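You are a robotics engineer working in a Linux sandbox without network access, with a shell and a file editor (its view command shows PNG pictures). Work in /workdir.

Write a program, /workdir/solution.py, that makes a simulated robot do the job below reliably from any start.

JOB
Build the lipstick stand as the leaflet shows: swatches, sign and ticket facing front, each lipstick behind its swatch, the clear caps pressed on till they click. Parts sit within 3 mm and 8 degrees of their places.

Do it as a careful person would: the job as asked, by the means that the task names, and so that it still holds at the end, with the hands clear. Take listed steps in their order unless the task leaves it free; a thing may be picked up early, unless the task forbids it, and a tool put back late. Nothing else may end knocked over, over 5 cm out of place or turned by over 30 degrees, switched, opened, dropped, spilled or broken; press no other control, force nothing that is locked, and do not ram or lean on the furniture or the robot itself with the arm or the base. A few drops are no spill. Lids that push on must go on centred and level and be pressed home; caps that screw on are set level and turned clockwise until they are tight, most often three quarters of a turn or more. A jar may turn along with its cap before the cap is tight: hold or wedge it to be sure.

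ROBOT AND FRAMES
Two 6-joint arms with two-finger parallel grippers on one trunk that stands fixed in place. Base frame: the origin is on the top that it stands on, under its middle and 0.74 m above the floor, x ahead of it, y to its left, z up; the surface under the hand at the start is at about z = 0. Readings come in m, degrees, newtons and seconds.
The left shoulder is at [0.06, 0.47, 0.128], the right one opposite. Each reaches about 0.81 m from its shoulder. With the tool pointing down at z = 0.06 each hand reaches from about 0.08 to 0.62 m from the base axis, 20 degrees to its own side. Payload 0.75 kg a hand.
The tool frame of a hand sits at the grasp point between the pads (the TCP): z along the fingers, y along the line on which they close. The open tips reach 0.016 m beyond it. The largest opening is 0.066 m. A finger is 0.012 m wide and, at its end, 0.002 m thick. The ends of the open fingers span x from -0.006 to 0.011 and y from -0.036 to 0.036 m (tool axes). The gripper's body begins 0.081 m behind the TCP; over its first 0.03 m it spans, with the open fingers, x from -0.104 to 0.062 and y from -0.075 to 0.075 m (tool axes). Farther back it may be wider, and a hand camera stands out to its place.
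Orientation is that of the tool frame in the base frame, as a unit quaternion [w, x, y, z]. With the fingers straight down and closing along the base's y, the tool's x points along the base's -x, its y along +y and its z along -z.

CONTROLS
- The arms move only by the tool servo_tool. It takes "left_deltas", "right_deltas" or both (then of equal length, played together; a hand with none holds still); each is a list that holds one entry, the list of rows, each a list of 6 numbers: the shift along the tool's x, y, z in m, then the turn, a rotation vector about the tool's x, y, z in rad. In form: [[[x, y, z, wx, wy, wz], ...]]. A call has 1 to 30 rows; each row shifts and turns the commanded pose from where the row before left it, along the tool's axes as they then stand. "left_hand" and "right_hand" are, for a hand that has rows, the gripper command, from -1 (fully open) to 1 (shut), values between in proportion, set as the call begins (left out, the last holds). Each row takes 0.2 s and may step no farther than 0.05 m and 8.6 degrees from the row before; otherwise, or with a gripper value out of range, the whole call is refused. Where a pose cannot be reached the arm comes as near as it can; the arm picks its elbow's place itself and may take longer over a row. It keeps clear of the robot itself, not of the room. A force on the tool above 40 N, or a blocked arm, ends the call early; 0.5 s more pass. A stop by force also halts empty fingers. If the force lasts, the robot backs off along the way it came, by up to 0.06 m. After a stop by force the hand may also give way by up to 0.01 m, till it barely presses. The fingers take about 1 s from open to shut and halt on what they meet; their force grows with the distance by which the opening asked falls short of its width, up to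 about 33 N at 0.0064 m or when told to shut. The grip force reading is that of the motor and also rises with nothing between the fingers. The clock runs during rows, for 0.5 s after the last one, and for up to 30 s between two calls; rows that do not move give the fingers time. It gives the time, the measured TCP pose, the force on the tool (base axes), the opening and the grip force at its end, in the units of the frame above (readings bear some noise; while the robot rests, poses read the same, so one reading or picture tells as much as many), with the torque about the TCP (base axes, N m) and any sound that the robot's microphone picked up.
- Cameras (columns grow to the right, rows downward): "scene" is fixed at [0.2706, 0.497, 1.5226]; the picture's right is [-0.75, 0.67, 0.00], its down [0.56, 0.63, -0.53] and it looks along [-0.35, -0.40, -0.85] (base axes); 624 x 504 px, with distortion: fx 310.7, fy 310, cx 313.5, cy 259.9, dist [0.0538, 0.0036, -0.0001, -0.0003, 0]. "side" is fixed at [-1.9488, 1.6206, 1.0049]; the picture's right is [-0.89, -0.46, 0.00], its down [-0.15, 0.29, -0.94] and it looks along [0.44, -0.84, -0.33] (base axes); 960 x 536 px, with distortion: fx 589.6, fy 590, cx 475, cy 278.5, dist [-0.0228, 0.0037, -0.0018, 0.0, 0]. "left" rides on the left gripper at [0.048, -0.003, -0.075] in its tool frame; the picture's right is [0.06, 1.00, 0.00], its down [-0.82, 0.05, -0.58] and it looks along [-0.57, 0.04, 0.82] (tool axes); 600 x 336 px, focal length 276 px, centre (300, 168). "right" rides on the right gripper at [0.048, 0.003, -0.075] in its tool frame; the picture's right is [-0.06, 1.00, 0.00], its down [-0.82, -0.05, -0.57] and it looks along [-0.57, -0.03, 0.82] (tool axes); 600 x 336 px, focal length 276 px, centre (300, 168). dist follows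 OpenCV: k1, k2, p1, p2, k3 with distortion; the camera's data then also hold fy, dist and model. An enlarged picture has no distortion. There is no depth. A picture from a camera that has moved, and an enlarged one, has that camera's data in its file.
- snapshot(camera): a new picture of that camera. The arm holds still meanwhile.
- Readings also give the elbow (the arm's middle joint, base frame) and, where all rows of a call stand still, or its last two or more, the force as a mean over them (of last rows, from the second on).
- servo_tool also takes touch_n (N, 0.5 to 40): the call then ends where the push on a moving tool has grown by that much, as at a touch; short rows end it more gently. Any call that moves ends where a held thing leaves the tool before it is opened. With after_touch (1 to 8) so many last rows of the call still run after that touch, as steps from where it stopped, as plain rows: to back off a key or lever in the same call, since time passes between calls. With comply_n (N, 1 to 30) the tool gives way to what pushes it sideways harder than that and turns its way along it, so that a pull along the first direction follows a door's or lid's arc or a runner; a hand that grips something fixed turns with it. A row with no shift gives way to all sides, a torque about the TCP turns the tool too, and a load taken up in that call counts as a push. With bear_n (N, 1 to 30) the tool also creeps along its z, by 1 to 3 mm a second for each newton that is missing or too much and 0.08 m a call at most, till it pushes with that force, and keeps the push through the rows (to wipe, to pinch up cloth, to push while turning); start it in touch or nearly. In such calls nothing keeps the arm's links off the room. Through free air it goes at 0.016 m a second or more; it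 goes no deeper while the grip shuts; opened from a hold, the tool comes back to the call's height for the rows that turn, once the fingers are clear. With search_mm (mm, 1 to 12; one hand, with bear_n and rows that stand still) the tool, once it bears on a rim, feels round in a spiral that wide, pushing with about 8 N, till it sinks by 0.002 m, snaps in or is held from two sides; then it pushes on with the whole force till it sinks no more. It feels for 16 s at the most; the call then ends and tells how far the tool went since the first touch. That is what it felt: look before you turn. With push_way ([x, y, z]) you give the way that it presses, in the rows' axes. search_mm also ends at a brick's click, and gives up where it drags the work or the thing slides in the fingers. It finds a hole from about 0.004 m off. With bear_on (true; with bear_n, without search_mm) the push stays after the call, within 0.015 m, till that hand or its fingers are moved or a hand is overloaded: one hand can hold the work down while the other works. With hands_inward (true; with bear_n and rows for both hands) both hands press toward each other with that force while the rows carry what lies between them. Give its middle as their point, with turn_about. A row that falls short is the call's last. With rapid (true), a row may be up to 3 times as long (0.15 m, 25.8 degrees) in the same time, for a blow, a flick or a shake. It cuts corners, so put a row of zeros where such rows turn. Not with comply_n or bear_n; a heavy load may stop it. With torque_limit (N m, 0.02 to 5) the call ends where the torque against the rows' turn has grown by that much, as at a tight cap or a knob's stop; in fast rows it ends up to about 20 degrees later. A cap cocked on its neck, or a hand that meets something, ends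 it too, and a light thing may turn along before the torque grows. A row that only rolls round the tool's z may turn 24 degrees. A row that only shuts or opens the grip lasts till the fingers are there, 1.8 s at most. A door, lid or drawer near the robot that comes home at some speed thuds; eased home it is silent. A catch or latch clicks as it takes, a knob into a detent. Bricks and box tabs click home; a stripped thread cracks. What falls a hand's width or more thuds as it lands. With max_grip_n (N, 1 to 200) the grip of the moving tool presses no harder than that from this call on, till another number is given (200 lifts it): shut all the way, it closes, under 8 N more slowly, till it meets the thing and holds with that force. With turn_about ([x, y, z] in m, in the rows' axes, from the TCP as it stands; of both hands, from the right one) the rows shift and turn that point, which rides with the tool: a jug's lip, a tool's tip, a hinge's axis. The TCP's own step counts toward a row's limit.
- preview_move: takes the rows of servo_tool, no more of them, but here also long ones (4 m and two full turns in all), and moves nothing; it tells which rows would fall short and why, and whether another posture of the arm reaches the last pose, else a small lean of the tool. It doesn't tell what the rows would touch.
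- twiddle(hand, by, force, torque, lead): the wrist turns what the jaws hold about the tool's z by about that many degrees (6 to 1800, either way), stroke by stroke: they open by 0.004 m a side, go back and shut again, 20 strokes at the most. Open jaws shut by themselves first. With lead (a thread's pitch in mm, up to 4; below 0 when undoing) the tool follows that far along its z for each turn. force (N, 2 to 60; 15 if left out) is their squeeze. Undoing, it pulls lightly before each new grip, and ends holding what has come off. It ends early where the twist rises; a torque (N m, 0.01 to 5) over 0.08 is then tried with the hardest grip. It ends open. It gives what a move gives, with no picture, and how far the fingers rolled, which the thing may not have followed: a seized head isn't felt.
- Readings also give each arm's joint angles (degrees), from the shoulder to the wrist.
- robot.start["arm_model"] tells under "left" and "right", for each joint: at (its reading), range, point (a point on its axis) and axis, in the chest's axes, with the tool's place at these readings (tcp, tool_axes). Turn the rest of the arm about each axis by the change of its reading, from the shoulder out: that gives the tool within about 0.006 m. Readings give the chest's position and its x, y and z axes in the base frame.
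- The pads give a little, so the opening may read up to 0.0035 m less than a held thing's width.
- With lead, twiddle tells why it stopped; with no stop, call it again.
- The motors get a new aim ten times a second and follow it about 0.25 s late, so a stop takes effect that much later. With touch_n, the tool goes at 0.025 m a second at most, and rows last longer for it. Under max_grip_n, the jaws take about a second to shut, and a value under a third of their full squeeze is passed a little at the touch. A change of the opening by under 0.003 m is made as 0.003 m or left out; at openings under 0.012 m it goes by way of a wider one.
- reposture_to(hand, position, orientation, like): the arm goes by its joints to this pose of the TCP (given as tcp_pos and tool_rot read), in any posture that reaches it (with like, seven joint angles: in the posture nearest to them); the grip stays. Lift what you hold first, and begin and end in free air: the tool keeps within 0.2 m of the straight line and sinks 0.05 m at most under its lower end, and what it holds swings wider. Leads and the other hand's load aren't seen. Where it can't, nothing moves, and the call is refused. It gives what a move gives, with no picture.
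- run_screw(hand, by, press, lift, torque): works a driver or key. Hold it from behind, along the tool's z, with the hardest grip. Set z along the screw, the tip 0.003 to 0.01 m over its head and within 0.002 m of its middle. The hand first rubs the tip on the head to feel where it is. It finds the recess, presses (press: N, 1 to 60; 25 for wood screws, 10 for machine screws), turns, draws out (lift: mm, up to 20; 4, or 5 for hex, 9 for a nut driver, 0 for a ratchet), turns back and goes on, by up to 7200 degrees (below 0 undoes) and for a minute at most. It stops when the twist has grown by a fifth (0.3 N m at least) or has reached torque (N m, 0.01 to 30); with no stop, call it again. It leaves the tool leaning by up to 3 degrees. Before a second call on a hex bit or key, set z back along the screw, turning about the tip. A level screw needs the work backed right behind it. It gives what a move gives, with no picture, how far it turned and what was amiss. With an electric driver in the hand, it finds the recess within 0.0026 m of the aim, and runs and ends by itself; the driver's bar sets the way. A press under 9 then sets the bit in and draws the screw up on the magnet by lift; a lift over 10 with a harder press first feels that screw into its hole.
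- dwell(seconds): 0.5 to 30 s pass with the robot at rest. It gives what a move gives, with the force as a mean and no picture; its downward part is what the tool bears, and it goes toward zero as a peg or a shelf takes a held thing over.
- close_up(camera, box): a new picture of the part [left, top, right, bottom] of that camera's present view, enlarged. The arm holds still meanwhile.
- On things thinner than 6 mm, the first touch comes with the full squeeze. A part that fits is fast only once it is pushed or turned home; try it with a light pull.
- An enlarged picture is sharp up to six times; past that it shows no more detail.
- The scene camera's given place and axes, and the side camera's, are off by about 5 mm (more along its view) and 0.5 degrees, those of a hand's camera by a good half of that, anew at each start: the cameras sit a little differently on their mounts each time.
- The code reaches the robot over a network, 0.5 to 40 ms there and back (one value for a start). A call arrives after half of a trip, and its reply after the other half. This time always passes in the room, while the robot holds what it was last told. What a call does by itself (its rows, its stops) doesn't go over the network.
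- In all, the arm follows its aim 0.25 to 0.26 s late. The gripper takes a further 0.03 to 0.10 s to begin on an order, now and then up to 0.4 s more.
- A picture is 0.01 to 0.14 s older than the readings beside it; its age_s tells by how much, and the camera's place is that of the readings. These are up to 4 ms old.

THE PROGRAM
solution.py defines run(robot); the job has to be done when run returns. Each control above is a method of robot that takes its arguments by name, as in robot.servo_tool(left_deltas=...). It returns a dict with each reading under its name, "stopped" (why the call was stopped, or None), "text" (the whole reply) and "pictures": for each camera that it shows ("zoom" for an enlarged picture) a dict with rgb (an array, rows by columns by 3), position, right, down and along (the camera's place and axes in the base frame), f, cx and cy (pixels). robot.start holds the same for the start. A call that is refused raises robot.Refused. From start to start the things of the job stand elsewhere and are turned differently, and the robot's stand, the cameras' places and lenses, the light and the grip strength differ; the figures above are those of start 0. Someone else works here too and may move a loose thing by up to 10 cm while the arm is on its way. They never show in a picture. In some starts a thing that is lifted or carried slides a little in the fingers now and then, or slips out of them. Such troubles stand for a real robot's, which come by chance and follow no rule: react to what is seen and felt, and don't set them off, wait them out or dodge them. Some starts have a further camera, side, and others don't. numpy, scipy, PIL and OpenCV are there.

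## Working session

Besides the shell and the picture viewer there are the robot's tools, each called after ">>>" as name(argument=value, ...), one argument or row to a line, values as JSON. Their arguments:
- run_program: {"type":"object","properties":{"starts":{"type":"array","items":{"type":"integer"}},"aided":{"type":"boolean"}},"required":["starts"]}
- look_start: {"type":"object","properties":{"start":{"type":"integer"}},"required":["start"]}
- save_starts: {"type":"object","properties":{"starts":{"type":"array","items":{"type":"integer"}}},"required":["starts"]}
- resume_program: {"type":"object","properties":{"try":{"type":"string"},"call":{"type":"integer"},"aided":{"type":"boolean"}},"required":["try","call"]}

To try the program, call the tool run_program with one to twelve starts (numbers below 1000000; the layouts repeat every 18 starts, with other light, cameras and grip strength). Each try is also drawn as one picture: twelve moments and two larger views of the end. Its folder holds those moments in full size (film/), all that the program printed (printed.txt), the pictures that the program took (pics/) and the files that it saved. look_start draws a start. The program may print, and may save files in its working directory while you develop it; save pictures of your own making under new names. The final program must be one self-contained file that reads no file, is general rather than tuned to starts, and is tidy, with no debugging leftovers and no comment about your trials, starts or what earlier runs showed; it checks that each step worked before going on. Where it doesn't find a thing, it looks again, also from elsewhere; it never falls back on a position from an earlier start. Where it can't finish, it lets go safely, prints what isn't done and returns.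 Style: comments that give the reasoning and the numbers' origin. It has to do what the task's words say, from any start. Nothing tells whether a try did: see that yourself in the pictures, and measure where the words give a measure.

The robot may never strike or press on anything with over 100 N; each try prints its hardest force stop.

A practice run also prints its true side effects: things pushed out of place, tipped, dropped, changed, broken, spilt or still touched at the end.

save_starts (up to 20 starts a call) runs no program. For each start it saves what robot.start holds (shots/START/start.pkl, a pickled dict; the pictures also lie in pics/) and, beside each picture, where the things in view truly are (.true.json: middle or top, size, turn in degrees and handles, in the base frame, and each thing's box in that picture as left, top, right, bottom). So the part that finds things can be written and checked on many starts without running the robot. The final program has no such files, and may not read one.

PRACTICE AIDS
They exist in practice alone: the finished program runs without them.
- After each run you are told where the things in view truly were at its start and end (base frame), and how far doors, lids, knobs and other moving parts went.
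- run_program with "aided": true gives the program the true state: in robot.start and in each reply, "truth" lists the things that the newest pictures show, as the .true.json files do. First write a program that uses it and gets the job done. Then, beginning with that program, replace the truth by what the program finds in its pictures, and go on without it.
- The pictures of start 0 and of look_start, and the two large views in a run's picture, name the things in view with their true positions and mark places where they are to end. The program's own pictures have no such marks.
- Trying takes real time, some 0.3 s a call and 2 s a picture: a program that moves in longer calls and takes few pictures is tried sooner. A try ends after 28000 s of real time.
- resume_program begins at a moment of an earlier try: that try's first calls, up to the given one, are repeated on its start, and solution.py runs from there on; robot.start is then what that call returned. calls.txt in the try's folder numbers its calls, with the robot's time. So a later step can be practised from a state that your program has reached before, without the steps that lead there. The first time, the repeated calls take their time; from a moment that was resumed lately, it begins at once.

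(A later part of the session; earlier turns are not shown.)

```bash
cd /workdir && cat src/c_filter.py
```

```text
# ----------------------------------------------------------------------------------------------
# The filter: what is known of the arms' errors and the parts' poses
# ----------------------------------------------------------------------------------------------
def spread(shift_mm, turn_degrees):
    """Standard deviations of a pose, as six numbers."""
    return np.r_[np.ones(3) * shift_mm * MM, np.radians(np.ones(3) * turn_degrees)]


class Filter:
    """One covariance over blocks of unknowns; each block keeps its own estimate and takes steps."""

    def __init__(self):
        self.P = np.zeros((0, 0))
        self.blocks = []

    def add(self, block, sigma):
        n, k = len(self.P), len(sigma)
        block.index = slice(n, n + k)
        self.P = np.pad(self.P, (0, k))
        self.blocks.append(block)
        self.forget(block.index, sigma)

    def forget(self, index, sigma):
        self.P[index, :] = self.P[:, index] = 0
        self.P[index, index] = np.diag(np.square(sigma))

    def columns(self, index, values):
        W = np.zeros((6, len(self.P)))
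        W[:, index] = values
        return W

    def step(self, dx):
        for block in self.blocks:
            block.step(dx[block.index])

    def whiten(self, W):
        """For a motion W dx: L and K with motion = L z and dx = K z, z being standard normal."""
        values, vectors = np.linalg.eigh(W @ self.P @ W.T)
        root = np.sqrt(np.maximum(values, 1e-14))
        return vectors * root, self.P @ W.T @ vectors / root

    def narrow(self, K, information):
        self.P -= K @ (np.eye(6) - inv(np.eye(6) + information)) @ K.T
        self.P = (self.P + self.P.T) / 2

    def between(self, a, b):
        """The covariance of one frame's pose against another's, as a twist."""
        W = a.motion() - b.motion()
        return W @ self.P @ W.T

    def save(self):
        return self.P.copy(), [(block, dict(vars(block))) for block in self.blocks]

    def restore(self, saved):
        self.P, self.blocks = saved[0].copy(), [block for block, _ in saved[1]]
        for block, state in saved[1]:
            vars(block).update(state)


def doubt(covariance, points):
    """The largest level standard deviation among points, for a twist's covariance or a stack of them."""
    J = point_motion(np.eye(6), points)[:, :2]
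    return np.sqrt(np.einsum("pai,...ij,paj->...p", J, covariance, J).max(-1))


class Frame:
    """A pose that rides on a parent: a part on the table, on the stand or in a hand, or a camera."""

    def __init__(self, filter_, local, sigma, parent=None):
        self.filter, self.local, self.parent = filter_, local, parent
        filter_.add(self, sigma)

    def step(self, dx):
        if dx.any():
            self.local = self.local @ nudge(dx)

    def pose(self):
        return self.local if self.parent is None else self.parent.pose() @ self.local

    def motion(self):
        """How the frame moves with each unknown of the filter."""
        W = self.filter.columns(self.index, twists(self.pose()))
        return W if self.parent is None else W + self.parent.motion()

    def put(self, local, sigma, parent=None):
        """Starts the estimate afresh."""
        self.local, self.parent = local, parent
        self.filter.forget(self.index, sigma)

    def loosen(self, sigma, about=None):
        """Allows for a small unseen move, along the frame's own axes or those of another pose."""
        A = np.diag(sigma) if about is None else np.linalg.solve(twists(self.pose()), twists(about)) * sigma
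        self.filter.P[self.index, self.index] += A @ A.T

    def hand_to(self, parent, relabel=np.eye(4)):
        """Lets the frame ride on another parent, keeping what is known of its place. A part that
        looks alike when turned may have its axes relabelled by such a turn."""
        world, W = self.pose() @ relabel, self.motion()
        if parent is not None:
            W = W - parent.motion()
        F = np.eye(len(self.filter.P))
        F[self.index] = np.linalg.solve(twists(world), W)
        self.filter.P = F @ self.filter.P @ F.T
        self.local, self.parent = (world if parent is None else inv(parent.pose()) @ world), parent


class Part(Frame):
    """A part of the stand. Below the height sunk it is hidden in the rack that it comes in."""

    def __init__(self, filter_, stock):
        super().__init__(filter_, pose(), np.zeros(6))
        self.stock, self.name, self.shape = stock, stock.name, stock.shape
        self.sunk, self.pictures, self.colours, self.taken_from = -1.0, [], None, None


def tool_reading(reply, hand):
    return pose(reply[hand + "_tcp_pos"], Rotation.from_quat(np.roll(reply[hand + "_tool_rot"], -1)).as_matrix())


def camera_reading(data):
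    return rigid(data["position"], [data["right"], data["down"], data["along"]])


class Tool:
    """The true pose of a hand. It differs from the reading as if each joint's zero were off by
    degrees and the shoulder by millimetres; what is left, the slop, changes as the joints turn."""
    ZERO, SLOP = np.array([1.5, 1.5, 1.5, 3.0, 2.0, 5.0]), np.full(6, 0.06)

    def __init__(self, filter_, hand, start):
        self.filter, self.hand, self.errors = filter_, hand, np.zeros(12)
        self.q, self.width = inverse(SHOULDER[hand], tool_reading(start, hand)), start[hand + "_width"]
        filter_.add(self, np.r_[self.ZERO, self.SLOP])
        self.stand = Frame(filter_, SHOULDER[hand], spread(5, 0.5))
        self.lens = start["pictures"][hand]
        self.mount = inv(tool_reading(start, hand)) @ camera_reading(start["pictures"][hand])
        self.camera = Frame(filter_, self.mount, spread((2.5, 2.5, 4.5), 0.4), self)

    def step(self, dx):
        self.errors = self.errors + dx

    def true_joints(self, q=None):
        return (self.q if q is None else q) + self.errors[:6] + self.errors[6:]

    def pose(self, q=None):
        return forward(self.stand.local, self.true_joints(q))

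    def motion(self, q=None):
        J = joint_twists(self.stand.local, self.true_joints(q))
        return self.filter.columns(self.index, np.hstack([J, J])) + self.stand.motion()

    def joints_for(self, M):
        """What the motors read when the tool truly has that pose."""
        return inverse(self.stand.local, M) - self.true_joints(0)

    def note(self, reading):
        q = inverse(SHOULDER[self.hand], reading)
        keep = np.exp(-np.abs(q - self.q) / 10)
        P, slop = self.filter.P, slice(self.index.stop - 6, self.index.stop)
        P[slop] *= keep[:, None]
        P[:, slop] *= keep
        P[slop, slop] += np.diag(self.SLOP ** 2 * (1 - keep ** 2))
        self.q, self.errors = q, self.errors * np.r_[np.ones(6), keep]


# ----------------------------------------------------------------------------------------------
# Fitting edges to a picture
# ----------------------------------------------------------------------------------------------
def in_sight(eyes, points, edges, part, solids):
    """Which edge samples of a part no solid hides. Solids are triples of owner, shape and pose."""
    free = points[..., 2] > part.sunk
    for owner, shape, M in solids:
        if not shape.clear:
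            back = inv(M)
            hidden = shape.hides(place(back, eyes), place(back, points), -0.3 * MM if owner is part else MM)
            free &= ~hidden | ((edges[:, KIND] == HOLE) & (owner is part))
    return free


FAINT = 0.02  # the change of log brightness per pixel at a clear cap's outline


class Picture:
    """A picture of a hand camera. Its pose follows what the filter learns later about the arm."""

    def __init__(self, data, tool, fixed_solids=()):
        self.rgb = data["rgb"].astype(np.float32)
        self.f, self.centre = data["f"], np.array([data["cx"], data["cy"]])
        self.size = np.array(self.rgb.shape[1::-1])
        self.tool, self.q, self.width, self.fixed_solids = tool, tool.q, tool.width, list(fixed_solids)
        self.mask_fingers()

    def mask_fingers(self):
        self.fingers = np.zeros(self.rgb.shape[:2], np.uint8)
        for piece in finger_pieces(self.width):
            hull = cv2.convexHull(self.project(piece, self.tool.camera.local).astype(np.int32))
            cv2.fillConvexPoly(self.fingers, hull, 1)
        self.fingers = cv2.dilate(self.fingers, np.ones((2 * int(self.f / 110) + 3,) * 2, np.uint8))

    def white(self):
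        """The colour of the pale table, which fills most of a picture."""
        room = self.rgb[::4, ::4][self.fingers[::4, ::4] == 0]
        return np.median(room[room.sum(1) >= np.median(room.sum(1))], 0)

    def pose(self):
        return self.tool.pose(self.q) @ self.tool.camera.local

    def motion(self):
        return self.tool.motion(self.q) + self.tool.filter.columns(self.tool.camera.index, twists(self.pose()))

    def project(self, points, camera=None):
        Y = place(inv(self.pose() if camera is None else camera), points)
        return self.f * Y[..., :2] / np.maximum(Y[..., 2:], 0.01) + self.centre

    def lookup(self, image, pixels, outside=0):
        """The image's values at a table of pixel places."""
        p = np.clip(pixels - 0.5, -9, 9999).astype(np.float32)
        return cv2.remap(image, p[..., 0], p[..., 1], cv2.INTER_LINEAR, borderValue=(outside,) * 3)

    def shows(self, pixels):
        """Which of a table of pixel places are inside the picture and clear of the fingers."""
        return self.lookup(self.fingers, pixels, 1) == 0

    def grain(self, blur):
        """How the edges within about that many pixels run, as the cosine and sine of twice their
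        angle, so that edges of all ways cancel; and, as a third layer, where the room is in view."""
        smooth = cv2.GaussianBlur(np.log(self.rgb + 40), (0, 0), 0.8)
        smooth = 2 * smooth - smooth.mean(-1, keepdims=True)  # a change of hue counts twice
        dx, dy = (cv2.Sobel(smooth, -1, *way, scale=1 / 8) for way in ((1, 0), (0, 1)))
        power = (dx * dx + dy * dy).mean(-1, keepdims=True)
        ridge = (power / cv2.dilate(power + 1e-9, np.ones((3, 3)))[..., None]) ** 2
        ways = np.dstack([(dx * dx - dy * dy).mean(-1), (2 * dx * dy).mean(-1)]) * ridge / (power + FAINT ** 2)
        free = (self.fingers == 0)[..., None]
        ways = cv2.GaussianBlur(ways * free, (0, 0), blur) * 2 * blur
        return np.dstack([ways / np.sqrt(1 + (ways ** 2).sum(-1, keepdims=True)), free])

    def edge_strength(self, pixels, normals, kinds, reach):
        """Across each edge sample: offsets, the contrast there, and how much it counts as that edge."""
        offsets = np.arange(-reach - 1, reach + 1.1, 0.5)
        line = pixels[:, None] + offsets[:, None] * normals[:, None]
        along = (normals[:, ::-1] * [1, -1])[:, None]
        colour = np.mean([self.lookup(self.rgb, line + k * along) for k in (-2, -1, 0, 1, 2)], 0)
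        change = colour[:, 4:] - colour[:, :-4]
        grey = change.mean(-1)
        contrast = np.sqrt(grey ** 2 + 2 * ((change - grey[..., None]) ** 2).mean(-1))
        contrast = np.where((kinds == DARK)[:, None], grey, np.where((kinds == HOLE)[:, None], -grey, contrast))
        # Noise and shading grow with the brightness, so contrast counts relative to it.
        relative = np.maximum(contrast, 0) / (0.05 * np.minimum(colour[:, 4:], colour[:, :-4]).mean(-1) + 2)
        peak = np.zeros_like(contrast, bool)
        peak[:, 1:-1] = (contrast[:, 1:-1] >= contrast[:, :-2]) & (contrast[:, 1:-1] > contrast[:, 2:])
        inside = ((line > 3) & (line < self.size - 3)).all(-1)[:, 2:-2]
        return offsets[2:-2], contrast, peak * inside * relative ** 2 / (relative ** 2 + 2), line[:, 2:-2]


class EdgeFit:
    """Fits the edges of a part, or of the camera's own fingers, to one picture, within what the
    filter holds possible."""

    def __init__(self, picture, frame, solids=()):
        self.picture, self.frame, self.filter = picture, frame, frame.filter
        self.own_fingers = frame is picture.tool
        M, eye = frame.pose(), picture.pose()[:3, 3]
        if self.own_fingers:
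            self.samples = finger_shape(picture.width).edges
        else:
            edges = frame.shape.edges.copy()
            edges[:, POINT], facing, crease = frame.shape.seen_from(place(inv(M), eye), edges)
            edges[crease, KIND] = CREASE
            points = place(M, edges[:, POINT])
            facing &= picture.shows(picture.project(points)[None])[0]
            if facing.any():
                facing &= in_sight(eye, points, edges, frame, [*solids, *picture.fixed_solids])
            self.samples = edges[facing]
        self.outline = self.samples[:, KIND] != CREASE
        self.seen, self.support, self.z = self.outline.sum() >= 12, 0.0, np.zeros(6)

    def linearise(self):
        """Pixels and outward normals of the samples, and their shift in pixels per unit of z."""
        picture, s, M = self.picture, self.samples, self.frame.pose()
        C = picture.pose()
        X = place(M, s[:, POINT])
        pixels = picture.project(X, C)
        tangent = unit(picture.project(X + 1e-4 * s[:, TANGENT] @ M[:3, :3].T, C) - pixels)
        normals = tangent[:, ::-1] * [1, -1]
        Y = place(inv(C), X)
        self.scale = picture.f / Y[:, 2]
        grad = (self.scale[:, None] * np.c_[normals, -(normals * Y[:, :2]).sum(1) / Y[:, 2]]) @ C[:3, :3].T
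        out = (s[:, FACE2] + s[:, FACE1] * (s[:, KIND, None] != HOLE)) @ M[:3, :3].T
        sign = np.where((grad * out).sum(1) < 0, -1.0, 1.0)[:, None]
        return pixels, normals * sign, np.hstack([grad, np.cross(X, grad)]) * sign @ self.L

    def profiles(self, reach):
        pixels, normals, J = self.linearise()
        offsets, contrast, merit, line = self.picture.edge_strength(pixels, normals, self.samples[:, KIND], reach)
        if not self.own_fingers:
            merit = merit * self.picture.shows(line)
        return J, offsets, contrast, merit.astype(np.float32)

    def move_to(self, z):
        self.filter.step(self.K @ (z - self.z))
        self.z = z

    def search(self):
        """Finds the pose at which most outline samples meet an edge, by ever closer random draws."""
        wander = norm(self.linearise()[2], axis=1).max()
        reach = int(np.clip(3.5 * wander, 3, 80))
        J, offsets, _, merit = self.profiles(reach)
        keep = np.flatnonzero(self.outline)
        keep = keep[::len(keep) // 150 + 1]
        J, merit, rng = J[keep], merit[keep], np.random.default_rng(0)
        draws = self.z + rng.standard_normal((1500, 6)) * np.linspace(0, 1, 1500)[:, None] ** 0.5 * 1.6
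        blur = max(0.45 * min(wander, 20), 0.7)
        while True:
            bell = np.exp(-0.5 * (np.arange(-int(6 * blur), int(6 * blur) + 1) / (2 * blur)) ** 2)
            padded = np.pad(merit, ((0, 0), (len(bell) // 2,) * 2))
            near = functools.reduce(np.maximum, (b * padded[:, k:k + len(offsets)] for k, b in enumerate(bell)))
            near[:, [0, -1]] = 0
            at = np.clip(np.rint(2 * ((draws - self.z) @ J.T + reach)).astype(int), 0, len(offsets) - 1)
            score = near[np.arange(len(J)), at].mean(1) - 0.002 * (draws ** 2).sum(1)
            best = draws[np.argsort(-score)[:40]]
            if blur <= 0.7:
                return self.move_to(best[0])
            blur = max(0.75 * blur, 0.7)
            jitter = np.linalg.cholesky(inv(2 * np.eye(6) + J.T @ J / len(J) / blur ** 2 * 3))
            draws = np.vstack([best, np.repeat(best, 25, 0) + rng.standard_normal((1000, 6)) @ jitter.T])

    def refine(self, reach):
        """Least squares on the nearest edges; returns the information that they give on z."""
        J, offsets, contrast, merit = self.profiles(reach + 1)
        k = np.clip((merit * np.exp(-0.5 * (offsets / reach * 1.5) ** 2)).argmax(1), 1, len(offsets) - 2)
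        i = np.arange(len(k))
        a, b, c = contrast[i, k - 1], contrast[i, k], contrast[i, k + 1]
        found = offsets[k] + 0.25 * np.clip((a - c) / np.minimum(a - 2 * b + c, -1e-6), -2, 2)
        merit, numbers = merit[i, k], self.samples[:, NUMBER].astype(int)
        # The samples of one edge share an error (bevels, blur) of about 0.15 mm and 0.2 px.
        shared = (0.2 + 0.15 * MM * self.scale) * np.where(self.outline, 1, 2)
        variance = 0.3 ** 2 + np.bincount(numbers)[numbers] * shared ** 2
        width, z = shared + 0.15 * reach, self.z
        for _ in range(8):
            miss = found - J @ (z - self.z)
            weight = merit * (merit > 0.15) / variance / (1 + (miss / (1.5 * width)) ** 2) ** 2
            information = J.T @ (J * weight[:, None])
            z = z + np.linalg.solve(information + np.eye(6), J.T @ (weight * miss) - z)
        self.move_to(z)
        self.agrees = (np.abs(miss) < 2 * width) & (merit > 0.2)
        self.support = self.agrees[self.outline].mean()
        return information

    def run(self, least=0.5):
        """True, with the filter updated, if that share of the outline lies on edges."""
        if not self.seen:
            return False
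        saved = self.filter.save()
        self.L, self.K = self.filter.whiten(self.frame.motion() - self.picture.motion())
        self.search()
        for reach in (4, 2, 2):
            information = self.refine(int(reach * max(1, self.scale.mean() * 0.3 * MM)))
        if self.support < least or norm(self.z) > 6:
            self.filter.restore(saved)
            return False
        self.filter.narrow(self.K, information)
        return True
```

```bash
cd /workdir && cat src/d_motion.py
```

```text
# ----------------------------------------------------------------------------------------------
# Moving the arms
# ----------------------------------------------------------------------------------------------
class Stuck(Exception):
    """A step can't be done in the way that was tried."""


class Gone(Stuck):
    """A part isn't where it was."""

    def __init__(self, part):
        super().__init__(f"the {part.name} isn't where it was")
        self.part = part


FULLY_OPEN = 0.066
# On its way a hand keeps this far from everything, since it trails its aim by up to a centimetre,
# and this high over the table, where somebody may have moved a lipstick (68 mm).
MARGIN, HEADROOM = 18 * MM, 80 * MM
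LEVER = np.radians([0.5, 0.5, 0.4, 0.15, 0.22, 0.12])  # about how far a degree of each joint moves the hand
FOREARM_SHAPE = Shape().cylinder(36, -35, 300)
UPPER_ARM_SHAPE = Shape().cylinder(42, 0, 325).box((0, 90), (-35, 35), (270, 330))
PARK = {"left": pose((0.30, 0.45, 0.27), DOWN), "right": pose((0.33, -0.45, 0.29), DOWN)}


class Arm(Tool):
    """Takes a tool to true poses. A joint stops short of its aim by a sag under the arm's weight and
    by a play that friction leaves toward the side it came from; both are learnt as it moves."""
    # Measured in free air, in degrees: sag and added play for each kg m, and the play without load.
    SAG, DRAG = np.array([0, 1.15, 0.9, 5.0, 7.0, 0]), np.array([0, 0.95, 0.85, 0, 0, 0])
    PLAY = np.array([0.17, 0.03, 0.05, 0.13, 0.22, 0.16])
    # Every move also misses its aim at random, by about 0.4 mm and 0.08 degrees; per joint that is:
    JITTER = np.array([0.07, 0.12, 0.2, 0.12, 0.17, 0.14])
    GIVE = np.array([1.0, 0.22, 0.25, 1.0, 1.4, 3.0])  # degrees for each N m; 1.4 N a mm at the hand
    JOINT_SETS = np.array(list(itertools.product((False, True), repeat=6))[1:])

    def __init__(self, cell, hand):
        super().__init__(cell.filter, hand, cell.robot.start)
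        self.cell, self.held, self.held_width = cell, None, 0.0
        self.lag = np.tile([0.0, 1.0, 1.0], (6, 1))  # for each joint an offset, and shares of sag and play
        self.lag_doubt = np.tile(np.diag([0.1, 0.2, 0.2]) ** 2, (6, 1, 1))
        self.lose_track()

    @property
    def other(self):
        return next(arm for arm in self.cell.arms if arm is not self)

    def holds(self):
        """The fingers shut further as soon as a part is out of them."""
        return self.held is not None and self.width > 0.6 * self.held_width

    # -- clearance -----------------------------------------------------------------------------
    def solids(self):
        Rs, points, _ = links(self.stand.local, self.true_joints())
        return [(self, hand_shape(self.width), self.pose()), (self, FOREARM_SHAPE, pose(points[2], Rs[2])),
                (self, UPPER_ARM_SHAPE, pose(points[1], Rs[1]))]

    def clearance(self, Q, width=None, load=None, ignore=()):
        """For a stack of postures: the gap to everything else, and the height over the table.
        The load is given by points in the tool frame; left out, it is the held part."""
        if load is None:
            load = place(self.held.local, self.held.shape.skin) if self.held else np.zeros((0, 3))
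        Rs, joints, tcp = links(self.stand.local, self.true_joints(Q))
        fine = np.vstack([finger_points(self.width if width is None else width), load])
        forearm = [joints[2] + Rs[2][..., 2] * along for along in np.linspace(0, FOREARM, 9)]
        upper_arm = [joints[1] + Rs[1][..., 2] * along for along in (0.22, 0.26, UPPER_ARM)]
        points = np.concatenate([place(pose(tcp, Rs[5]), np.vstack([fine, HAND_BALLS[:, :3]])),
                                 np.stack(forearm + upper_arm, 1)], 1)
        radii = np.r_[np.zeros(len(fine)), HAND_BALLS[:, 3] + 4 * MM, [0.038] * 9, [0.027] * 3]
        gaps, lows, highs = np.full(len(Q), 0.05), points.min(1) - 0.07, points.max(1) + 0.07
        for _, shape, M in self.cell.solids(self, self.held or self, *ignore):
            corners, (low, high) = place(M, shape.corners), shape.bounds
            rows = np.flatnonzero(((corners.min(0) < highs) & (corners.max(0) > lows)).all(1))
            local = place(inv(M), points[rows])
            beyond = np.maximum(np.maximum(low - local, local - high), 0)
            row, column = np.nonzero(np.sqrt(dot(beyond, beyond)) <= np.maximum(gaps[rows, None], 0) + radii)
            np.minimum.at(gaps, rows[row], shape.distance(local[row, column]) - radii[column])
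        return gaps, (points[..., 2] - radii).min(1)

    def route(self, goal):
        """The shortest free chain of straight joint moves over a few sampled postures, or None.
        The margins shrink toward the two ends to what these have themselves."""
        ends = np.array([self.q, goal])
        tools, (end_gaps, end_heights) = self.pose(ends), self.clearance(ends)
        least_room = min(joint_room(ends).min(), 0) - 1

        def free(Q):
            M = self.pose(Q)[:, None]
            away = (norm((M - tools)[..., :3, 3] * [1, 1, 0.3], axis=-1)
                    + 0.05 * norm((M - tools)[..., :3, :3], axis=(-1, -2)))
            gaps, heights = self.clearance(Q)
            return ((gaps >= np.minimum(MARGIN, (end_gaps - 2 * MM + 0.3 * away).min(1)))
                    & (heights >= np.minimum(HEADROOM, (end_heights - 2 * MM + 0.6 * away).min(1)))
                    & (joint_room(Q) > least_room))

        steps = np.array([0.02, 0.04, 0.07, 0.11, 0.16, 0.22])
        backed = [M @ pose(-np.outer(steps[:4], UP)) for M in tools]
        lifted = self.joints_for(np.vstack([*backed, *(raised(M, steps) for M in tools)]))
        drawn = (np.linspace(*lifted[[-8, -2]], 120)
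                 + self.cell.rng.standard_normal((120, 6)) * [20, 14, 18, 20, 20, 30])
        nodes = np.vstack([ends, lifted[free(lifted)], drawn[free(drawn)][:40]])
        costs = norm((nodes[:, None] - nodes) * LEVER, axis=-1) + 0.03
        tested = set()
        while len(tested) < 250:
            before = dijkstra(costs, indices=0, return_predecessors=True)[1]
            if before[1] < 0:
                break
            chain = [1]
            while chain[0]:
                chain.insert(0, before[chain[0]])
            for a, b in zip(chain, chain[1:]):
                if (a, b) not in tested:
                    tested.add((a, b))
                    if not free(np.linspace(nodes[a], nodes[b], int(costs[a, b] / 0.01))).all():
                        costs[a, b] = costs[b, a] = 0
                        break
            else:
                return nodes[chain]
        return None

    # -- commands ------------------------------------------------------------------------------
    def lag_terms(self, q, side):
        moments = weight_moments(q)
        return np.c_[np.ones(6), self.SAG * moments, side * (self.PLAY + self.DRAG * np.abs(moments))]

    def aim_for(self, q, side=0):
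        """The aim that brings each joint to q, moving to that side; with no side, that keeps it there."""
        return q + (self.lag_terms(q, side) * self.lag).sum(1)

    def lose_track(self):
        """Rows count from the robot's own aim, which isn't told at the start or after a stop."""
        self.command, self.tracked = forward(SHOULDER[self.hand], self.q), False
        self.lag_doubt[:, 0, 0] += self.JITTER ** 2 * 9

    def regain_track(self):
        """Sets the aim outright, a little over where the hand is, once that is in free air."""
        if self.tracked or self.cell.explored and min(self.clearance(self.q[None])) < 0.02:
            return
        self.command = raised(forward(SHOULDER[self.hand], self.aim_for(self.q)), 5 * MM)
        quaternion = np.roll(Rotation.from_matrix(self.command[:3, :3]).as_quat(), 1)
        self.cell.call("reposture_to", hand=self.hand, position=self.command[:3, 3].tolist(),
                       orientation=quaternion.tolist(), like=self.cell.reply[self.hand + "_joint angles"])
        self.tracked = True

    def play_aims(self, aims, **options):
        """Sends the joints' aims as rows, none over 48 mm or 8.3 degrees (the limits are 50 and 8.6)."""
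        rows = []
        for aim in aims:
            target = forward(SHOULDER[self.hand], aim)
            step = step_of(inv(self.command) @ target)
            count = int(max(norm(step[:3]) / 0.048, np.degrees(norm(step[3:])) / 8.3)) + 1
            for left in range(count, 0, -1):
                row = step_of(inv(self.command) @ target) / left
                rows.append(row.tolist())
                self.command = self.command @ nudge(row)
        for k in range(0, len(rows), 30):
            reply = self.cell.call("servo_tool", **{self.hand + "_deltas": [rows[k:k + 30]]}, **options)
            if reply["stopped"]:
                self.lose_track()
                raise Stuck(f"the {self.hand} arm was stopped: {reply['stopped']}")
            if self.held and not self.holds():
                raise Stuck(f"the {self.held.name} slipped out of the fingers")

    def follow(self, postures, free=True, primed=False):
        """Goes through postures, aiming each joint beyond them by its lag. Primed, it first takes up
        the play, so that all joints start together. Only free air teaches anything about the lag."""
        start, q, side, aims = self.q, self.q, np.zeros(6), []
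        for posture in postures:
            moving = np.abs(posture - q) > 0.2 * self.JITTER
            side, q = np.where(moving, np.sign(posture - q), side), np.where(moving, posture, q)
            if primed and not aims:
                aims.append(self.aim_for(start, 0.8 * side))
            aims.append(self.aim_for(q, side))
        self.play_aims(aims)
        self.lag_doubt[:, 0, 0] += (self.JITTER * (0.15 + 2 * norm((q - start) * LEVER))) ** 2
        if free:
            self.learn_lag(side, np.abs(self.q - start) > 0.3 * self.JITTER)

    def learn_lag(self, side, moved):
        h = self.lag_terms(self.q, side)
        Ph = np.einsum("jab,jb->ja", self.lag_doubt, h)
        surprise = inverse(SHOULDER[self.hand], self.command) - self.aim_for(self.q, side)
        variance = np.maximum((Ph * h).sum(1) + self.JITTER ** 2, (surprise / 3) ** 2)
        gain = Ph * (moved * (side != 0) / variance)[:, None]
        self.lag = self.lag + gain * surprise[:, None]
        self.lag_doubt = self.lag_doubt - gain[:, :, None] * Ph[:, None]

    def travel(self, goal):
        """Goes to a posture round all that is known, the other arm making way if it has to."""
        self.regain_track()
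        chain = self.route(goal)
        if chain is None and not self.other.held:
            self.other.park()
            chain = self.route(goal)
        if chain is None:
            raise Stuck(f"the {self.hand} arm finds no free way")
        self.follow_chain(chain)

    def travel_to_any(self, goals):
        """Goes to the first of those postures that has a free way; False if none of the first few has."""
        self.regain_track()
        chain = next((chain for chain in map(self.route, goals[:6]) if chain is not None), None)
        if chain is not None:
            self.follow_chain(chain)
        return chain is not None

    def follow_chain(self, chain):
        postures = []
        for a, b in zip(chain, chain[1:]):  # each leg eases in and out, so that no corner is cut
            count = int(norm((b - a) * LEVER) / 0.03) + 2
            postures += [a + (b - a) * (1 - np.cos(np.pi * k / count)) / 2 for k in range(1, count + 1)]
        self.follow(postures)

    def park(self):
        goal = self.joints_for(PARK[self.hand])
        if np.abs(goal - self.q).max() > 5:
            self.travel(goal)

    def claim(self, tools):
        """Sends the other arm away if it is in the way of those poses."""
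        Q = self.joints_for(np.array(tools))
        if self.clearance(Q, ignore=[None, *self.cell.parts])[0].min() < MARGIN:
            self.other.park()

    def slide(self, M, free=True, pace=10 * MM):
        """Goes to a true pose in a straight line, at that pace for each row."""
        start = self.pose()
        step = step_of(inv(start) @ M)
        count = int(max(norm(step[:3]), 0.15 * norm(step[3:])) / pace) + 1
        self.follow([self.joints_for(start @ nudge(step * k / count)) for k in range(1, count + 1)], free, True)

    def swung(self, q, point, height):
        """That posture with a point of the tool brought to a height by the shoulder alone. Friction
        holds the other joints meanwhile, so this is the one move that has next to no jitter sideways."""
        at = place(self.pose(q), [point])
        rate = point_motion(joint_twists(self.stand.local, self.true_joints(q)), at)[0, 2, 1]
        return q + np.eye(6)[1] * (height - at[0, 2]) / rate

    def settle(self, goal, points, tolerance, free=True):
        """Corrects till points of the tool would pass within the tolerance of where the goal has them,
        on a swing of the shoulder. Each time only those joints move that gain more than they jitter."""
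        M, J = self.pose(goal), joint_twists(self.stand.local, self.true_joints(goal))
        V = point_motion(J, place(M, points))
        sideways = V[:, :2] - V[:, :2, 1, None] * (V[:, 2] / V[:, 2, 1, None])[:, None]
        A = np.vstack([sideways.reshape(-1, 6) / tolerance, V[:, 2] / (1.2 * MM), J[3:] / np.radians(1)])
        chosen = A * self.JOINT_SETS[:, None]
        jitter = ((chosen @ np.linalg.solve(J, twists(M) * spread(0.4, 0.08))) ** 2).sum((1, 2))
        for k in range(12 if free else 3):
            miss = A @ (goal - self.q)
            if np.abs(miss).max() < 1 + 0.06 * k:
                break
            steps = np.linalg.pinv(chosen) @ miss
            self.follow([self.q + steps[np.argmin(((miss - steps @ A.T) ** 2).sum(1) + 0.2 * jitter)]], free)

    def press(self, goal, point, newtons):
        """Stays in a posture while a point of the tool pushes straight down with about that force."""
        J = joint_twists(self.stand.local, self.true_joints(goal))
        torques = -newtons * np.degrees(point_motion(J, place(self.pose(goal), [point]))[0, 2])
        self.play_aims([self.aim_for(goal, np.tanh(torques / 0.2)) + self.GIVE * torques] * 2)

    def grip(self, width, **options):
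        """Opens to that width, or shuts; the command runs from 1 (shut) to -1 (fully open)."""
        command = 1 - 2 * min(width, FULLY_OPEN) / FULLY_OPEN
        self.cell.call("servo_tool", **{self.hand + "_deltas": [[[0.0] * 6]], self.hand + "_hand": command},
                       **options)

    def viewpoints(self, centres, distances, elevations, count=1500):
        """Random free postures that have one of the centres in the picture's half without fingers."""
        draw = functools.partial(self.cell.rng.uniform, size=count)
        level = np.array([[0.0, 0, 1], [1, 0, 0], [0, 1, 0]])  # looking along x; the picture is upside down
        R = turn(2, draw(0, 360)) @ turn(1, draw(*elevations)) @ level @ turn(2, draw(-25, 25))
        eyes = self.cell.rng.choice(np.atleast_2d(centres), count) - R[..., 2] * draw(*distances)[:, None]
        tools = pose(eyes, R @ turn(0, draw(-20, -8))) @ inv(self.camera.local)
        Q = self.joints_for(tools)
        Q = Q[joint_room(Q) > 4][:300]
        gaps, heights = self.clearance(Q)
        return Q[(gaps > MARGIN + 4 * MM) & (heights > HEADROOM)]
```

```bash
cd /workdir && cat src/e_cell.py src/f_find.py
```

```text
# ----------------------------------------------------------------------------------------------
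# The work cell: both arms, the parts and what stands around them
# ----------------------------------------------------------------------------------------------
def fixtures():
    """What never moves, roomily: the walls ahead and to the right, the two arms' feet, the mast
    that leans back between them, and the shop's things to the left of the work."""
    foot = Shape().cylinder(110, 0, 30).cylinder(75, 0, 180)
    return [(None, Shape().box((690, 900), (-900, 900), (0, 900)), pose()),
            (None, Shape().box((-900, 900), (-900, -575), (0, 900)), pose()),
            (None, Shape().box((170, 700), (440, 900), (0, 70)).box((440, 700), (460, 900), (0, 280)), pose()),
            (None, Shape().cylinder(62, 0, 125), pose()),
            (None, Shape().cylinder(40, 0, 700), pose((0, 0, 0.08), turn(1, -12))),
            *((None, foot, pose((*SHOULDER[hand][:2, 3], 0))) for hand in HANDS)]


LEAFLET = Shape().box((0, 60), (-480, 50), (0, 335))  # from its foot up; it leans back by over 30 degrees
UNEXPLORED = Shape().box((0, 600), (-560, 440), (0, 150))  # the racked panels stand 128 high


class Cell:
    def __init__(self, robot):
        self.robot, self.rng = robot, np.random.default_rng(0)
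        self.reply = {key: value for key, value in robot.start.items() if key != "pictures"}
        self.filter, self.parts, self.fixtures = Filter(), [], fixtures()
        self.leaflet_foot, self.explored, self.clicks = 0.44, False, 0
        self.arms = [Arm(self, hand) for hand in HANDS]

    def call(self, control, **arguments):
        reply = getattr(self.robot, control)(**arguments)
        self.clicks += "click" in reply["text"].lower()
        if "left_tcp_pos" in reply:
            self.reply = {key: value for key, value in reply.items() if key != "pictures"}
            for arm in self.arms:
                arm.note(tool_reading(reply, arm.hand))
                arm.width = reply[arm.hand + "_width"]
        return reply

    def part_solids(self):
        return [(part, part.shape, part.pose()) for part in self.parts]

    def leaflet(self, foot):
        return None, LEAFLET, pose((foot, 0, 0), turn(1, 30))

    def solids(self, *without):
        """All that an arm has to keep off, but for what those owners have."""
        solids = self.fixtures + [self.leaflet(self.leaflet_foot)]
        if not self.explored:
            solids = solids + [(None, UNEXPLORED, pose())]
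        solids += self.part_solids() + [s for arm in self.arms if arm not in without for s in arm.solids()]
        return [s for s in solids if s[0] not in without]

    def picture(self, arm, points=None, wander=0.0):
        """A picture of that hand's camera. Given points, it is enlarged to them, but only so far
        that what may lie off by the wander stays within the reach of an EdgeFit."""
        wide, box = Picture(arm.lens, arm), None
        if points is not None:
            pixels = np.clip(wide.project(points), 0, wide.size)
            blur = wide.f * wander / norm(points - wide.pose()[:3, 3], axis=1).min()
            share = max(((np.ptp(pixels, axis=0) + 16 + 6 * blur) / wide.size).max(), blur / 14, 1 / 4)
            if share < 0.85:
                half = share * wide.size / 2
                middle = np.clip((pixels.min(0) + pixels.max(0)) / 2, half, wide.size - half)
                box = np.rint(np.r_[middle - half, middle + half]).astype(int).tolist()
        reply = self.call("close_up", camera=arm.hand, box=box) if box else self.call("snapshot", camera=arm.hand)
        data = reply["pictures"]["zoom" if box else arm.hand]
        arm.note(camera_reading(data) @ inv(arm.mount))
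        return Picture(data, arm, arm.other.solids())

    def fit(self, picture, frame, least=0.5):
        fit = EdgeFit(picture, frame, self.part_solids())
        fit.passed = fit.run(least)
        if frame is picture.tool:
            picture.mask_fingers()
        return fit

    def track(self, picture, part, sigma, about=None):
        """Fits a part that has most likely stayed, but may have moved by some times sigma. Since
        a part that slid along its edges still fits in part, the wider guesses are always tried."""
        before, results = self.filter.save(), []
        for scale, handicap in ((0, 0), (1, 0.07), (3, 0.14)):
            self.filter.restore(before)
            part.loosen(scale * sigma, about)
            fit = self.fit(picture, part, 0.5 + handicap)
            results.append((fit.support - handicap if fit.passed else -scale, fit, self.filter.save()))
            if not fit.seen or fit.passed and fit.support > 0.9:
                break
        _, fit, after = max(results, key=lambda result: result[0])
        self.filter.restore(after if fit.passed else before)
        return fit

    def examine(self, arm, parts, points):
        """Fits those parts, in that order, to one picture of the points; returns the fits."""
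        wander = max(doubt(self.filter.between(part, arm.camera), points) for part in parts)
        picture = self.picture(arm, points, wander + MM)
        return [self.track(picture, part, *self.freedom(part)) for part in parts]

    def freedom(self, part):
        """How a part can move unseen: about the fingertips that hold it, or over what it stands on."""
        if part.parent in self.arms:
            return spread((2, 0.5, 2), (1, 4, 1.5)), part.parent.pose() @ pose(PINCH)
        if part.parent is None:
            return spread((2, 2, 0), (0, 0, 1.5)), pose(part.pose()[:3, 3])
        return spread(1, 1.5), None

    def promise(self, arm, Q, part, focus):
        """The information on a part's pose that each posture's picture of the focus would give."""
        cameras, wide = arm.pose(Q) @ arm.camera.local, Picture(arm.lens, arm)
        M, edges, eyes = part.pose(), part.shape.edges[::2], cameras[:, None, :3, 3]
        points, facing, crease = part.shape.seen_from(place(inv(M), eyes), edges)
        points, centre = place(M, points), focus.mean(0)
        seen = facing & wide.shows(wide.project(points, cameras))
        seen &= norm(points - centre, axis=-1) < norm(focus - centre, axis=1).max() + 15 * MM
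        seen &= in_sight(eyes, points, edges, part, self.part_solids() + arm.other.solids())
        across = unit(np.cross(points - eyes, edges[:, TANGENT] @ M[:3, :3].T))
        J = np.concatenate([across, np.cross(points, across)], -1)
        numbers = edges[:, NUMBER].astype(int)
        error = (0.15 * MM + 0.3 * norm(points - eyes, axis=-1) / (2 * wide.f)) * np.where(crease, 4, 1)
        return np.einsum("nk,nki,nkj->nij", seen / error ** 2 / (np.bincount(numbers)[numbers] + 2), J, J)

    def best_views(self, arm, part, against, points, focus, tried):
        """The postures whose pictures would best tell how a part's points stand against another
        frame. Directions that were tried count less, as their errors would only be repeated."""
        centre = focus.mean(0)
        extent = norm(focus - centre, axis=1).max()
        Q = arm.viewpoints(centre, (0.11 + 0.6 * extent, 0.2 + 1.2 * extent), (12, 70))
        Q = np.vstack([Q[:120], arm.q])
        A = twists(pose(centre))
        loose, arm_alone = (inv(A * spread(*s) ** 2 @ A.T) for s in ((20, 10), (0.7, 0.25)))
        host = self.promise(arm, Q, against, focus) if isinstance(against, Part) else 0
        view = inv(self.promise(arm, Q, part, focus) + loose) + inv(host + arm_alone)
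        known = self.filter.between(part, against) + A * spread(0.3, 0.2) ** 2 @ A.T
        cost = np.log(doubt(inv(inv(known) + inv(view)), points)) + 0.25 * norm((Q - arm.q) * LEVER, axis=1)
        sights = unit((arm.pose(Q) @ arm.camera.local)[:, :3, 3] - centre)
        for eye in tried:
            cost += 0.5 * np.exp(-(norm(sights - unit(eye - centre), axis=1) / 0.5) ** 2)
        return Q[np.argsort(cost)]

# ----------------------------------------------------------------------------------------------
# Finding the parts
# ----------------------------------------------------------------------------------------------
WORK_AREA = np.array([(0.0, -0.54), (0.50, 0.38)])  # the table within reach of the hands
MIDDLE = np.array([(0.17, -0.14), (0.41, 0.14)])  # where both hands reach, and so where the plinth has to be


def spots(area, pitch):
    """A grid of points on the table."""
    return np.stack(np.meshgrid(*(np.arange(*ends, pitch) for ends in area.T), 0), -1).reshape(-1, 3)


def lying(shape):
    """A round part on its side, with its middle over the origin."""
    radius, _, height = shape.bounds[1]
    return pose(radius * UP, turn(0, 90)) @ pose(-height / 2 * UP)


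def flat_patch(xs, y, zs):
    """Points on a face that looks to the front, and their normals."""
    points = MM * np.array([(x, y, z) for x in np.linspace(*xs, 15) for z in np.linspace(*zs, 3)])
    return points, np.tile([0.0, -1, 0], (len(points), 1))


def round_patch(radius, zs):
    normals = np.tile(turn(2, np.arange(0, 360, 20))[:, :, 0], (3, 1))
    return MM * (radius * normals + np.outer(np.repeat(np.linspace(*zs, 3), 18), UP)), normals


class Stock:
    """A kind of part as it comes: how many, how it may rest (a pose and a range of headings for
    each way), the patches that tell its colours, the range of their tint (how far their log colour
    is from the table's), and the face that is printed on one side only."""

    def __init__(self, name, shape, count, rests, patches=(), tint=None, face=None, racked=False):
        self.name, self.shape, self.count, self.rests = name, shape, count, rests
        self.patches, self.tint, self.face, self.racked = patches, tint, face, racked


HALF_TURN, FULL_TURN, ROUND = (-180, 0), (-180, 180), (0, 1)
# Large parts come first: they are the surest, and each one found corrects the arms' errors further.
STOCK = [Stock("plinth", PLINTH, 1, [(pose(), HALF_TURN)]),
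         Stock("bar", BAR, 2, [(pose(), HALF_TURN)], face=flat_patch((-70, 70), -19, (6, 10)),
               patches=[flat_patch((x - 11, x + 11), -19, (6, 10)) for x in (-HOLE_PITCH, 0, HOLE_PITCH)]),
         Stock("panel", PANEL, 2, [(pose(RACK_TOP * MM * UP), FULL_TURN)], racked=True),
         Stock("sign", SIGN, 1, [(pose(4 * MM * UP), HALF_TURN)], face=flat_patch((-60, 60), -1.5, (45, 65)),
               racked=True),
         Stock("ticket", TICKET, 1, [(pose(8 * MM * UP), HALF_TURN)], face=flat_patch((-26, 26), -1.5, (22, 28)),
               racked=True),
         Stock("cup", CUP, 2, [(pose(), ROUND), (lying(CUP), FULL_TURN)], [round_patch(17.8, (12, 32))]),
         # These two have much the same outline, but the palest lipstick's tint is 1.2 and a cap's 0.4.
         Stock("lipstick", LIPSTICK, 6, [(pose(), ROUND), (lying(LIPSTICK), FULL_TURN)],
               [round_patch(10, (10, 22))], tint=(0.8, 9)),
         Stock("cap", CAP, 6, [(pose(), ROUND), (lying(CAP), FULL_TURN)], [round_patch(10, (10, 30))], tint=(0, 0.8))]


def votes(picture, shape, edges, poses, blur):
    """For each of many poses: how much of those edges runs with the picture's grain, and how much
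    of them is in view. Poses farther off than 0.55 m show too small to count."""
    seen_as = (inv(picture.pose()) @ poses).astype(np.float32)
    middles = seen_as[:, :3, :3] @ np.mean(shape.bounds, 0) + seen_as[:, :3, 3]
    pixels = picture.project(middles, np.eye(4))
    near = np.flatnonzero((np.abs(pixels - picture.size / 2) < picture.size / 2 + 10).all(1)
                          & (dot(middles, middles) < 0.55 ** 2))
    result, edges = np.zeros((2, len(poses))), edges.astype(np.float32)
    for start in range(0, len(near), 2000):
        chunk = near[start:start + 2000]
        M = seen_as[chunk]
        points, facing, crease = shape.seen_from(-M[:, None, :3, 3] @ M[:, :3, :3], edges)
        Y, T = place(M, points), edges[:, TANGENT] @ np.swapaxes(M[:, :3, :3], 1, 2)
        slopes = Y[..., :2] / np.maximum(Y[..., 2:], 0.01)
        x, y = np.moveaxis(T[..., :2] - slopes * T[..., 2:], -1, 0)
        cos, sin, free = np.moveaxis(picture.lookup(picture.grain(blur), picture.f * slopes + picture.centre), -1, 0)
        weight = free * facing * np.where(crease, 0.3, 1)
        agreement = (cos * (y * y - x * x) - 2 * sin * x * y) / (x * x + y * y + 1e-9)
        result[:, chunk] = (weight * agreement).mean(1), weight.mean(1)
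    return result


class Finder(Cell):
    def __init__(self, robot):
        super().__init__(robot)
        self.missing = [Part(self.filter, stock) for stock in STOCK for _ in range(stock.count)]
        self.plinth = self.missing[0]

    def loose(self, shape=None):
        """The parts that are known to wait on the table or in the rack."""
        return [part for part in self.parts if part.parent is None and shape in (None, part.shape)]

    def free_arms(self, point):
        return sorted((arm for arm in self.arms if not arm.held), key=lambda arm: norm(arm.stand.local[:3, 3] - point))

    # -- looking round -------------------------------------------------------------------------
    def in_view(self, arm, Q, points, part=None):
        """Which points each posture's picture would show, and the way from each to the camera."""
        cameras, wide = arm.pose(Q) @ arm.camera.local, Picture(arm.lens, arm)
        eyes = cameras[:, None, :3, 3]
        seen = wide.shows(wide.project(points, cameras))
        for owner, shape, M in self.part_solids() + self.fixtures:
            if owner is not (part or self):
                seen &= ~shape.hides(place(inv(M), eyes), place(inv(M), points), 0)
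        return seen, eyes - points

    def coverage(self, arm, Q, points):
        """How well each posture's picture would show what stands on each point: fully up to 0.35 m away."""
        (foot, sights), (top, _) = (self.in_view(arm, Q, points + height * MM * UP) for height in (24, 50))
        return (foot & top) * np.clip((0.52 - norm(sights, axis=-1)) / 0.17, 0, 1)

    def sweep(self, arm, area, times, before=(), most=6):
        """Takes pictures, each from another side, till what the arm can see of an area has mostly
        been seen that many times."""
        points = spots(area, 0.03)
        points = points[(norm(points - arm.stand.local[:3, 3], axis=1) < 0.68) & (self.room(points) > 0)]
        taken = list(before)
        for _ in range(most * (len(points) > 0)):
            seen = sum((self.coverage(picture.tool, picture.q[None], points)[0] for picture in taken), 0 * points[:, 0])
            need = np.maximum(times - seen, 0)
            Q = arm.viewpoints(points, (0.24, 0.34), (40, 80))
            if not len(Q) or need.mean() < 0.12 * times:
                return
            gain = self.coverage(arm, Q, points) @ need ** 1.5
            eyes = (arm.pose(Q) @ arm.camera.local)[:, :3, 3]
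            for picture in taken:
                gain *= 1 - 0.7 * np.exp(-(norm(eyes - picture.pose()[:3, 3], axis=1) / 0.12) ** 2)
            if not arm.travel_to_any(Q[np.argsort(-gain / (1 + 0.4 * norm((Q - arm.q) * LEVER, axis=1)))]):
                return
            taken.append(self.picture(arm))
            yield taken[-1]

    def room(self, points):
        """How far points on the table are from all that is known to stand on it."""
        solids = self.fixtures + [self.leaflet(0.48)] + self.part_solids()
        return np.min([shape.distance(place(inv(M), points + 10 * MM * UP)) for _, shape, M in solids], 0)

    # -- recognising ---------------------------------------------------------------------------
    def candidates(self, stock, rest, headings, pictures, area):
        """The likeliest poses of a part in an area, with their scores. All places and headings are
        tried with a few edge samples against blurred pictures, and the best ever more closely."""
        shape, size = stock.shape, np.ptp(stock.shape.bounds, axis=0).max()
        edges = self.rng.permutation(shape.edges[place(rest, shape.edges[:, POINT])[:, 2] > stock.racked * 0.0185 - MM])
        pitch = 4 * MM + size / 40
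        swing = np.degrees(2.2 * pitch / size) if headings != ROUND else 1

        def poses(trials):
            return pose(trials * [1, 1, 0], turn(2, trials[:, 2])) @ rest

        def scores(trials, blur, samples):
            M = poses(trials)
            agreement, shown = sum(votes(picture, shape, edges[:samples], M, blur) for picture in pictures)
            return agreement / (shown + 0.5)  # which favours what several pictures show

        grid = spots(area, pitch)
        grid = grid[self.room(grid) > 5 * MM]
        if not len(grid):
            return []
        trials = np.array([grid + angle * UP for angle in np.arange(*headings, swing)])
        rough = np.ravel([scores(layer, 600 * pitch, 16) for layer in trials])
        trials = trials.reshape(-1, 3)[np.argsort(-rough)[:len(rough) // 30 + 50]]
        trials, peaks = trials[np.argsort(-scores(trials, 600 * pitch, 60))], []
        while len(trials) and len(peaks) < 12 + 2 * stock.count:
            peaks.append(trials[0])
            trials = trials[(np.abs(trials - trials[0]) > 2.5 * np.array([pitch, pitch, swing])).any(1)]
        for share in (0.6, 0.35, 0.2):
            trials = np.array(peaks)[:, None] + self.rng.standard_normal((40, 3)) * share * [pitch, pitch, swing]
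            fine = scores(trials.reshape(-1, 3), 2.5, 120).reshape(len(peaks), -1)
            peaks = trials[np.arange(len(peaks)), fine.argmax(1)]
        return sorted(zip(fine.max(1), poses(peaks)), key=lambda found: -found[0])

    def showing(self, part, pictures):
        """The pictures that show a part, those with most of its outline first."""
        amounts = [EdgeFit(picture, part, self.part_solids()).outline.sum() / norm((picture.pose() - part.pose())[:3, 3])
                   for picture in pictures]
        return [pictures[k] for k in np.argsort(amounts)[::-1][:8] if amounts[k] > 50]

    def verify(self, part, pictures):
        """Fits a part to the pictures in turn; the share of its outline in view that lies on edges."""
        fits = [self.fit(picture, part) for picture in pictures]
        return np.average([fit.support for fit in fits], weights=[fit.outline.sum() + 1 for fit in fits])

    def find(self, stock, pictures, area):
        """Looks in the pictures for the missing parts of a kind."""
        for rest, headings in stock.rests:
            wanted = [part for part in self.missing if part.stock is stock]
            for score, M in self.candidates(stock, rest, headings, pictures, area) if wanted else ():
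                middle = place(M, np.mean(stock.shape.bounds, 0)[None]) * [1, 1, 0]
                if wanted and score > 0.17 and self.room(middle) > 5 * MM and self.try_at(wanted[0], M, pictures):
                    self.missing.remove(wanted.pop(0))

    def try_at(self, part, M, pictures):
        """Takes a part as found at a pose if two or more pictures bear that out. The first fit may
        lock on to the wrong one of two like edges, so a middling result is tried in other orders."""
        stock, before = part.stock, self.filter.save()
        part.put(M, spread(stock.racked, 1.5 * stock.racked))  # what is racked leans a little
        part.loosen(spread((3, 3, 0.05), (0.02, 0.02, 1.5)) * (4 if part is self.plinth else 1), pose(M[:3, 3]))
        part.sunk = RACK_TOP * MM if stock.racked else -1.0
        part.pictures = pictures = self.showing(part, pictures)
        start, best = self.filter.save(), (0.55, before)
        if len(pictures) > 1 and (not stock.tint or stock.tint[0] < norm(self.colour(part, 0)) < stock.tint[1]):
            self.parts.append(part)
            for first in range(min(len(pictures), 3)):
                self.filter.restore(start)
                support = self.verify(part, pictures[first:] + pictures[:first])
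                best = max(best, (support, self.filter.save()), key=lambda result: result[0])
                if not 0.4 < support < 0.85:
                    break
            if best[1] is before:
                self.parts.remove(part)
        self.filter.restore(best[1])
        return part in self.parts

    def take_stock(self, area, pictures=(), rounds=3):
        """Looks over an area, strikes off the parts that aren't where they were and seeks all that
        are missing. While some still are, it looks again from other sides, then everywhere."""
        pictures = list(pictures)
        for k in range(rounds):
            fresh = []
            for arm in self.free_arms(np.r_[area.mean(0), 0]):
                for picture in self.sweep(arm, area, 3 + 1.5 * k, pictures + fresh):
                    fresh.append(picture)
                    self.fit(picture, self.plinth)
                arm.park()
            for part in self.loose():
                views = self.showing(part, fresh)
                if len(views) > 1 and self.verify(part, views) < 0.4:
                    self.strike_off(part)
            pictures += fresh
            for stock in STOCK:
                self.find(stock, pictures, area)
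            if not self.missing:
                return
            area = WORK_AREA if k else np.clip(area + [[-0.1], [0.1]], *WORK_AREA)

    def strike_off(self, part):
        self.parts.remove(part)
        self.missing.append(part)
        part.colours = None

    def survey(self):
        """Learns the arms' errors from their own fingers and from the plinth, then finds the rest."""
        for arm in self.arms:
            arm.regain_track()
        for arm in self.arms:
            arm.park()
            for width in (24 * MM, FULLY_OPEN):
                arm.grip(width)
                self.fit(self.picture(arm), arm, 0.4)
        pictures = []
        for arm in self.arms + self.arms:
            if self.plinth in self.missing or all(picture.tool is not arm for picture in pictures):
                fresh = list(self.sweep(arm, MIDDLE, 3, most=3))
                arm.park()
                if self.plinth in self.missing:
                    self.find(STOCK[0], fresh, MIDDLE)
                else:
                    self.verify(self.plinth, fresh)
                pictures += fresh * (self.plinth in self.parts)
        if self.plinth in self.missing:
            raise Stuck("the plinth is nowhere to be seen")
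        self.take_stock(WORK_AREA, pictures)
        # The leaflet stands behind the bars, which are 38 mm wide.
        self.leaflet_foot = max([self.leaflet_foot] + [bar.pose()[0, 3] + 35 * MM for bar in self.loose(BAR)])
        self.explored = True

    # -- colours -------------------------------------------------------------------------------
    def clarity(self, arm, Q, part, patch):
        """How well each posture's picture would show each point of a patch: 1 is head on from 0.3 m."""
        M = part.pose()
        seen, sights = self.in_view(arm, Q, place(M, patch[0]), part)
        return seen * np.maximum(dot(unit(sights), patch[1] @ M[:3, :3].T), 0) ** 2 * 0.09 / dot(sights, sights)

    def shades(self, part, patch):
        """A patch's log colours in the part's pictures, against the table's; their weights; and how
        much the pictures show of it, in the units of clarity."""
        points, pictures = place(part.pose(), patch[0]), part.pictures
        colours = [(p.lookup(p.rgb, p.project(points)[None])[0] + 8) / (p.white + 8) for p in pictures]
        weights = np.vstack([self.clarity(p.tool, p.q[None], part, patch) for p in pictures]) + 1e-9
        return np.log(np.vstack(colours)), weights.ravel(), weights.max(1).sum()

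    def colour(self, part, number):
        colours, weights, _ = self.shades(part, part.stock.patches[number])
        return np.quantile(colours, 0.5, axis=0, weights=weights, method="inverted_cdf")

    def read(self, part):
        """Settles which side of a part is its front, and reads its colours. Where the pictures so
        far show too little of a patch, a hand goes to look at it."""
        if part.stock.face is not None:
            back = pose(R=turn(2, 180))
            sides = [self.shades(part, [place(M, values) for values in part.stock.face]) for M in (pose(), back)]
            near, far = (np.cov(colours.T, aweights=weights).trace() for colours, weights, _ in sides)
            if min(shown for _, _, shown in sides) > 0.2 and far > 4 * near:  # print varies; a blank face doesn't
                part.hand_to(None, back)
        for patch, arm in itertools.product(part.stock.patches, self.free_arms(part.pose()[:3, 3])):
            if self.shades(part, patch)[2] < 0.5:
                Q = arm.viewpoints(place(part.pose(), patch[0]).mean(0), (0.17, 0.28), (25, 55))
                if len(Q) and arm.travel_to_any(Q[np.argsort(-self.clarity(arm, Q, part, patch).sum(1))]):
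                    picture = self.picture(arm)
                    if self.track(picture, part, *self.freedom(part)).passed:
                        part.pictures = [*part.pictures, picture]
        part.colours = np.array([self.colour(part, k) for k in range(len(part.stock.patches))])
```

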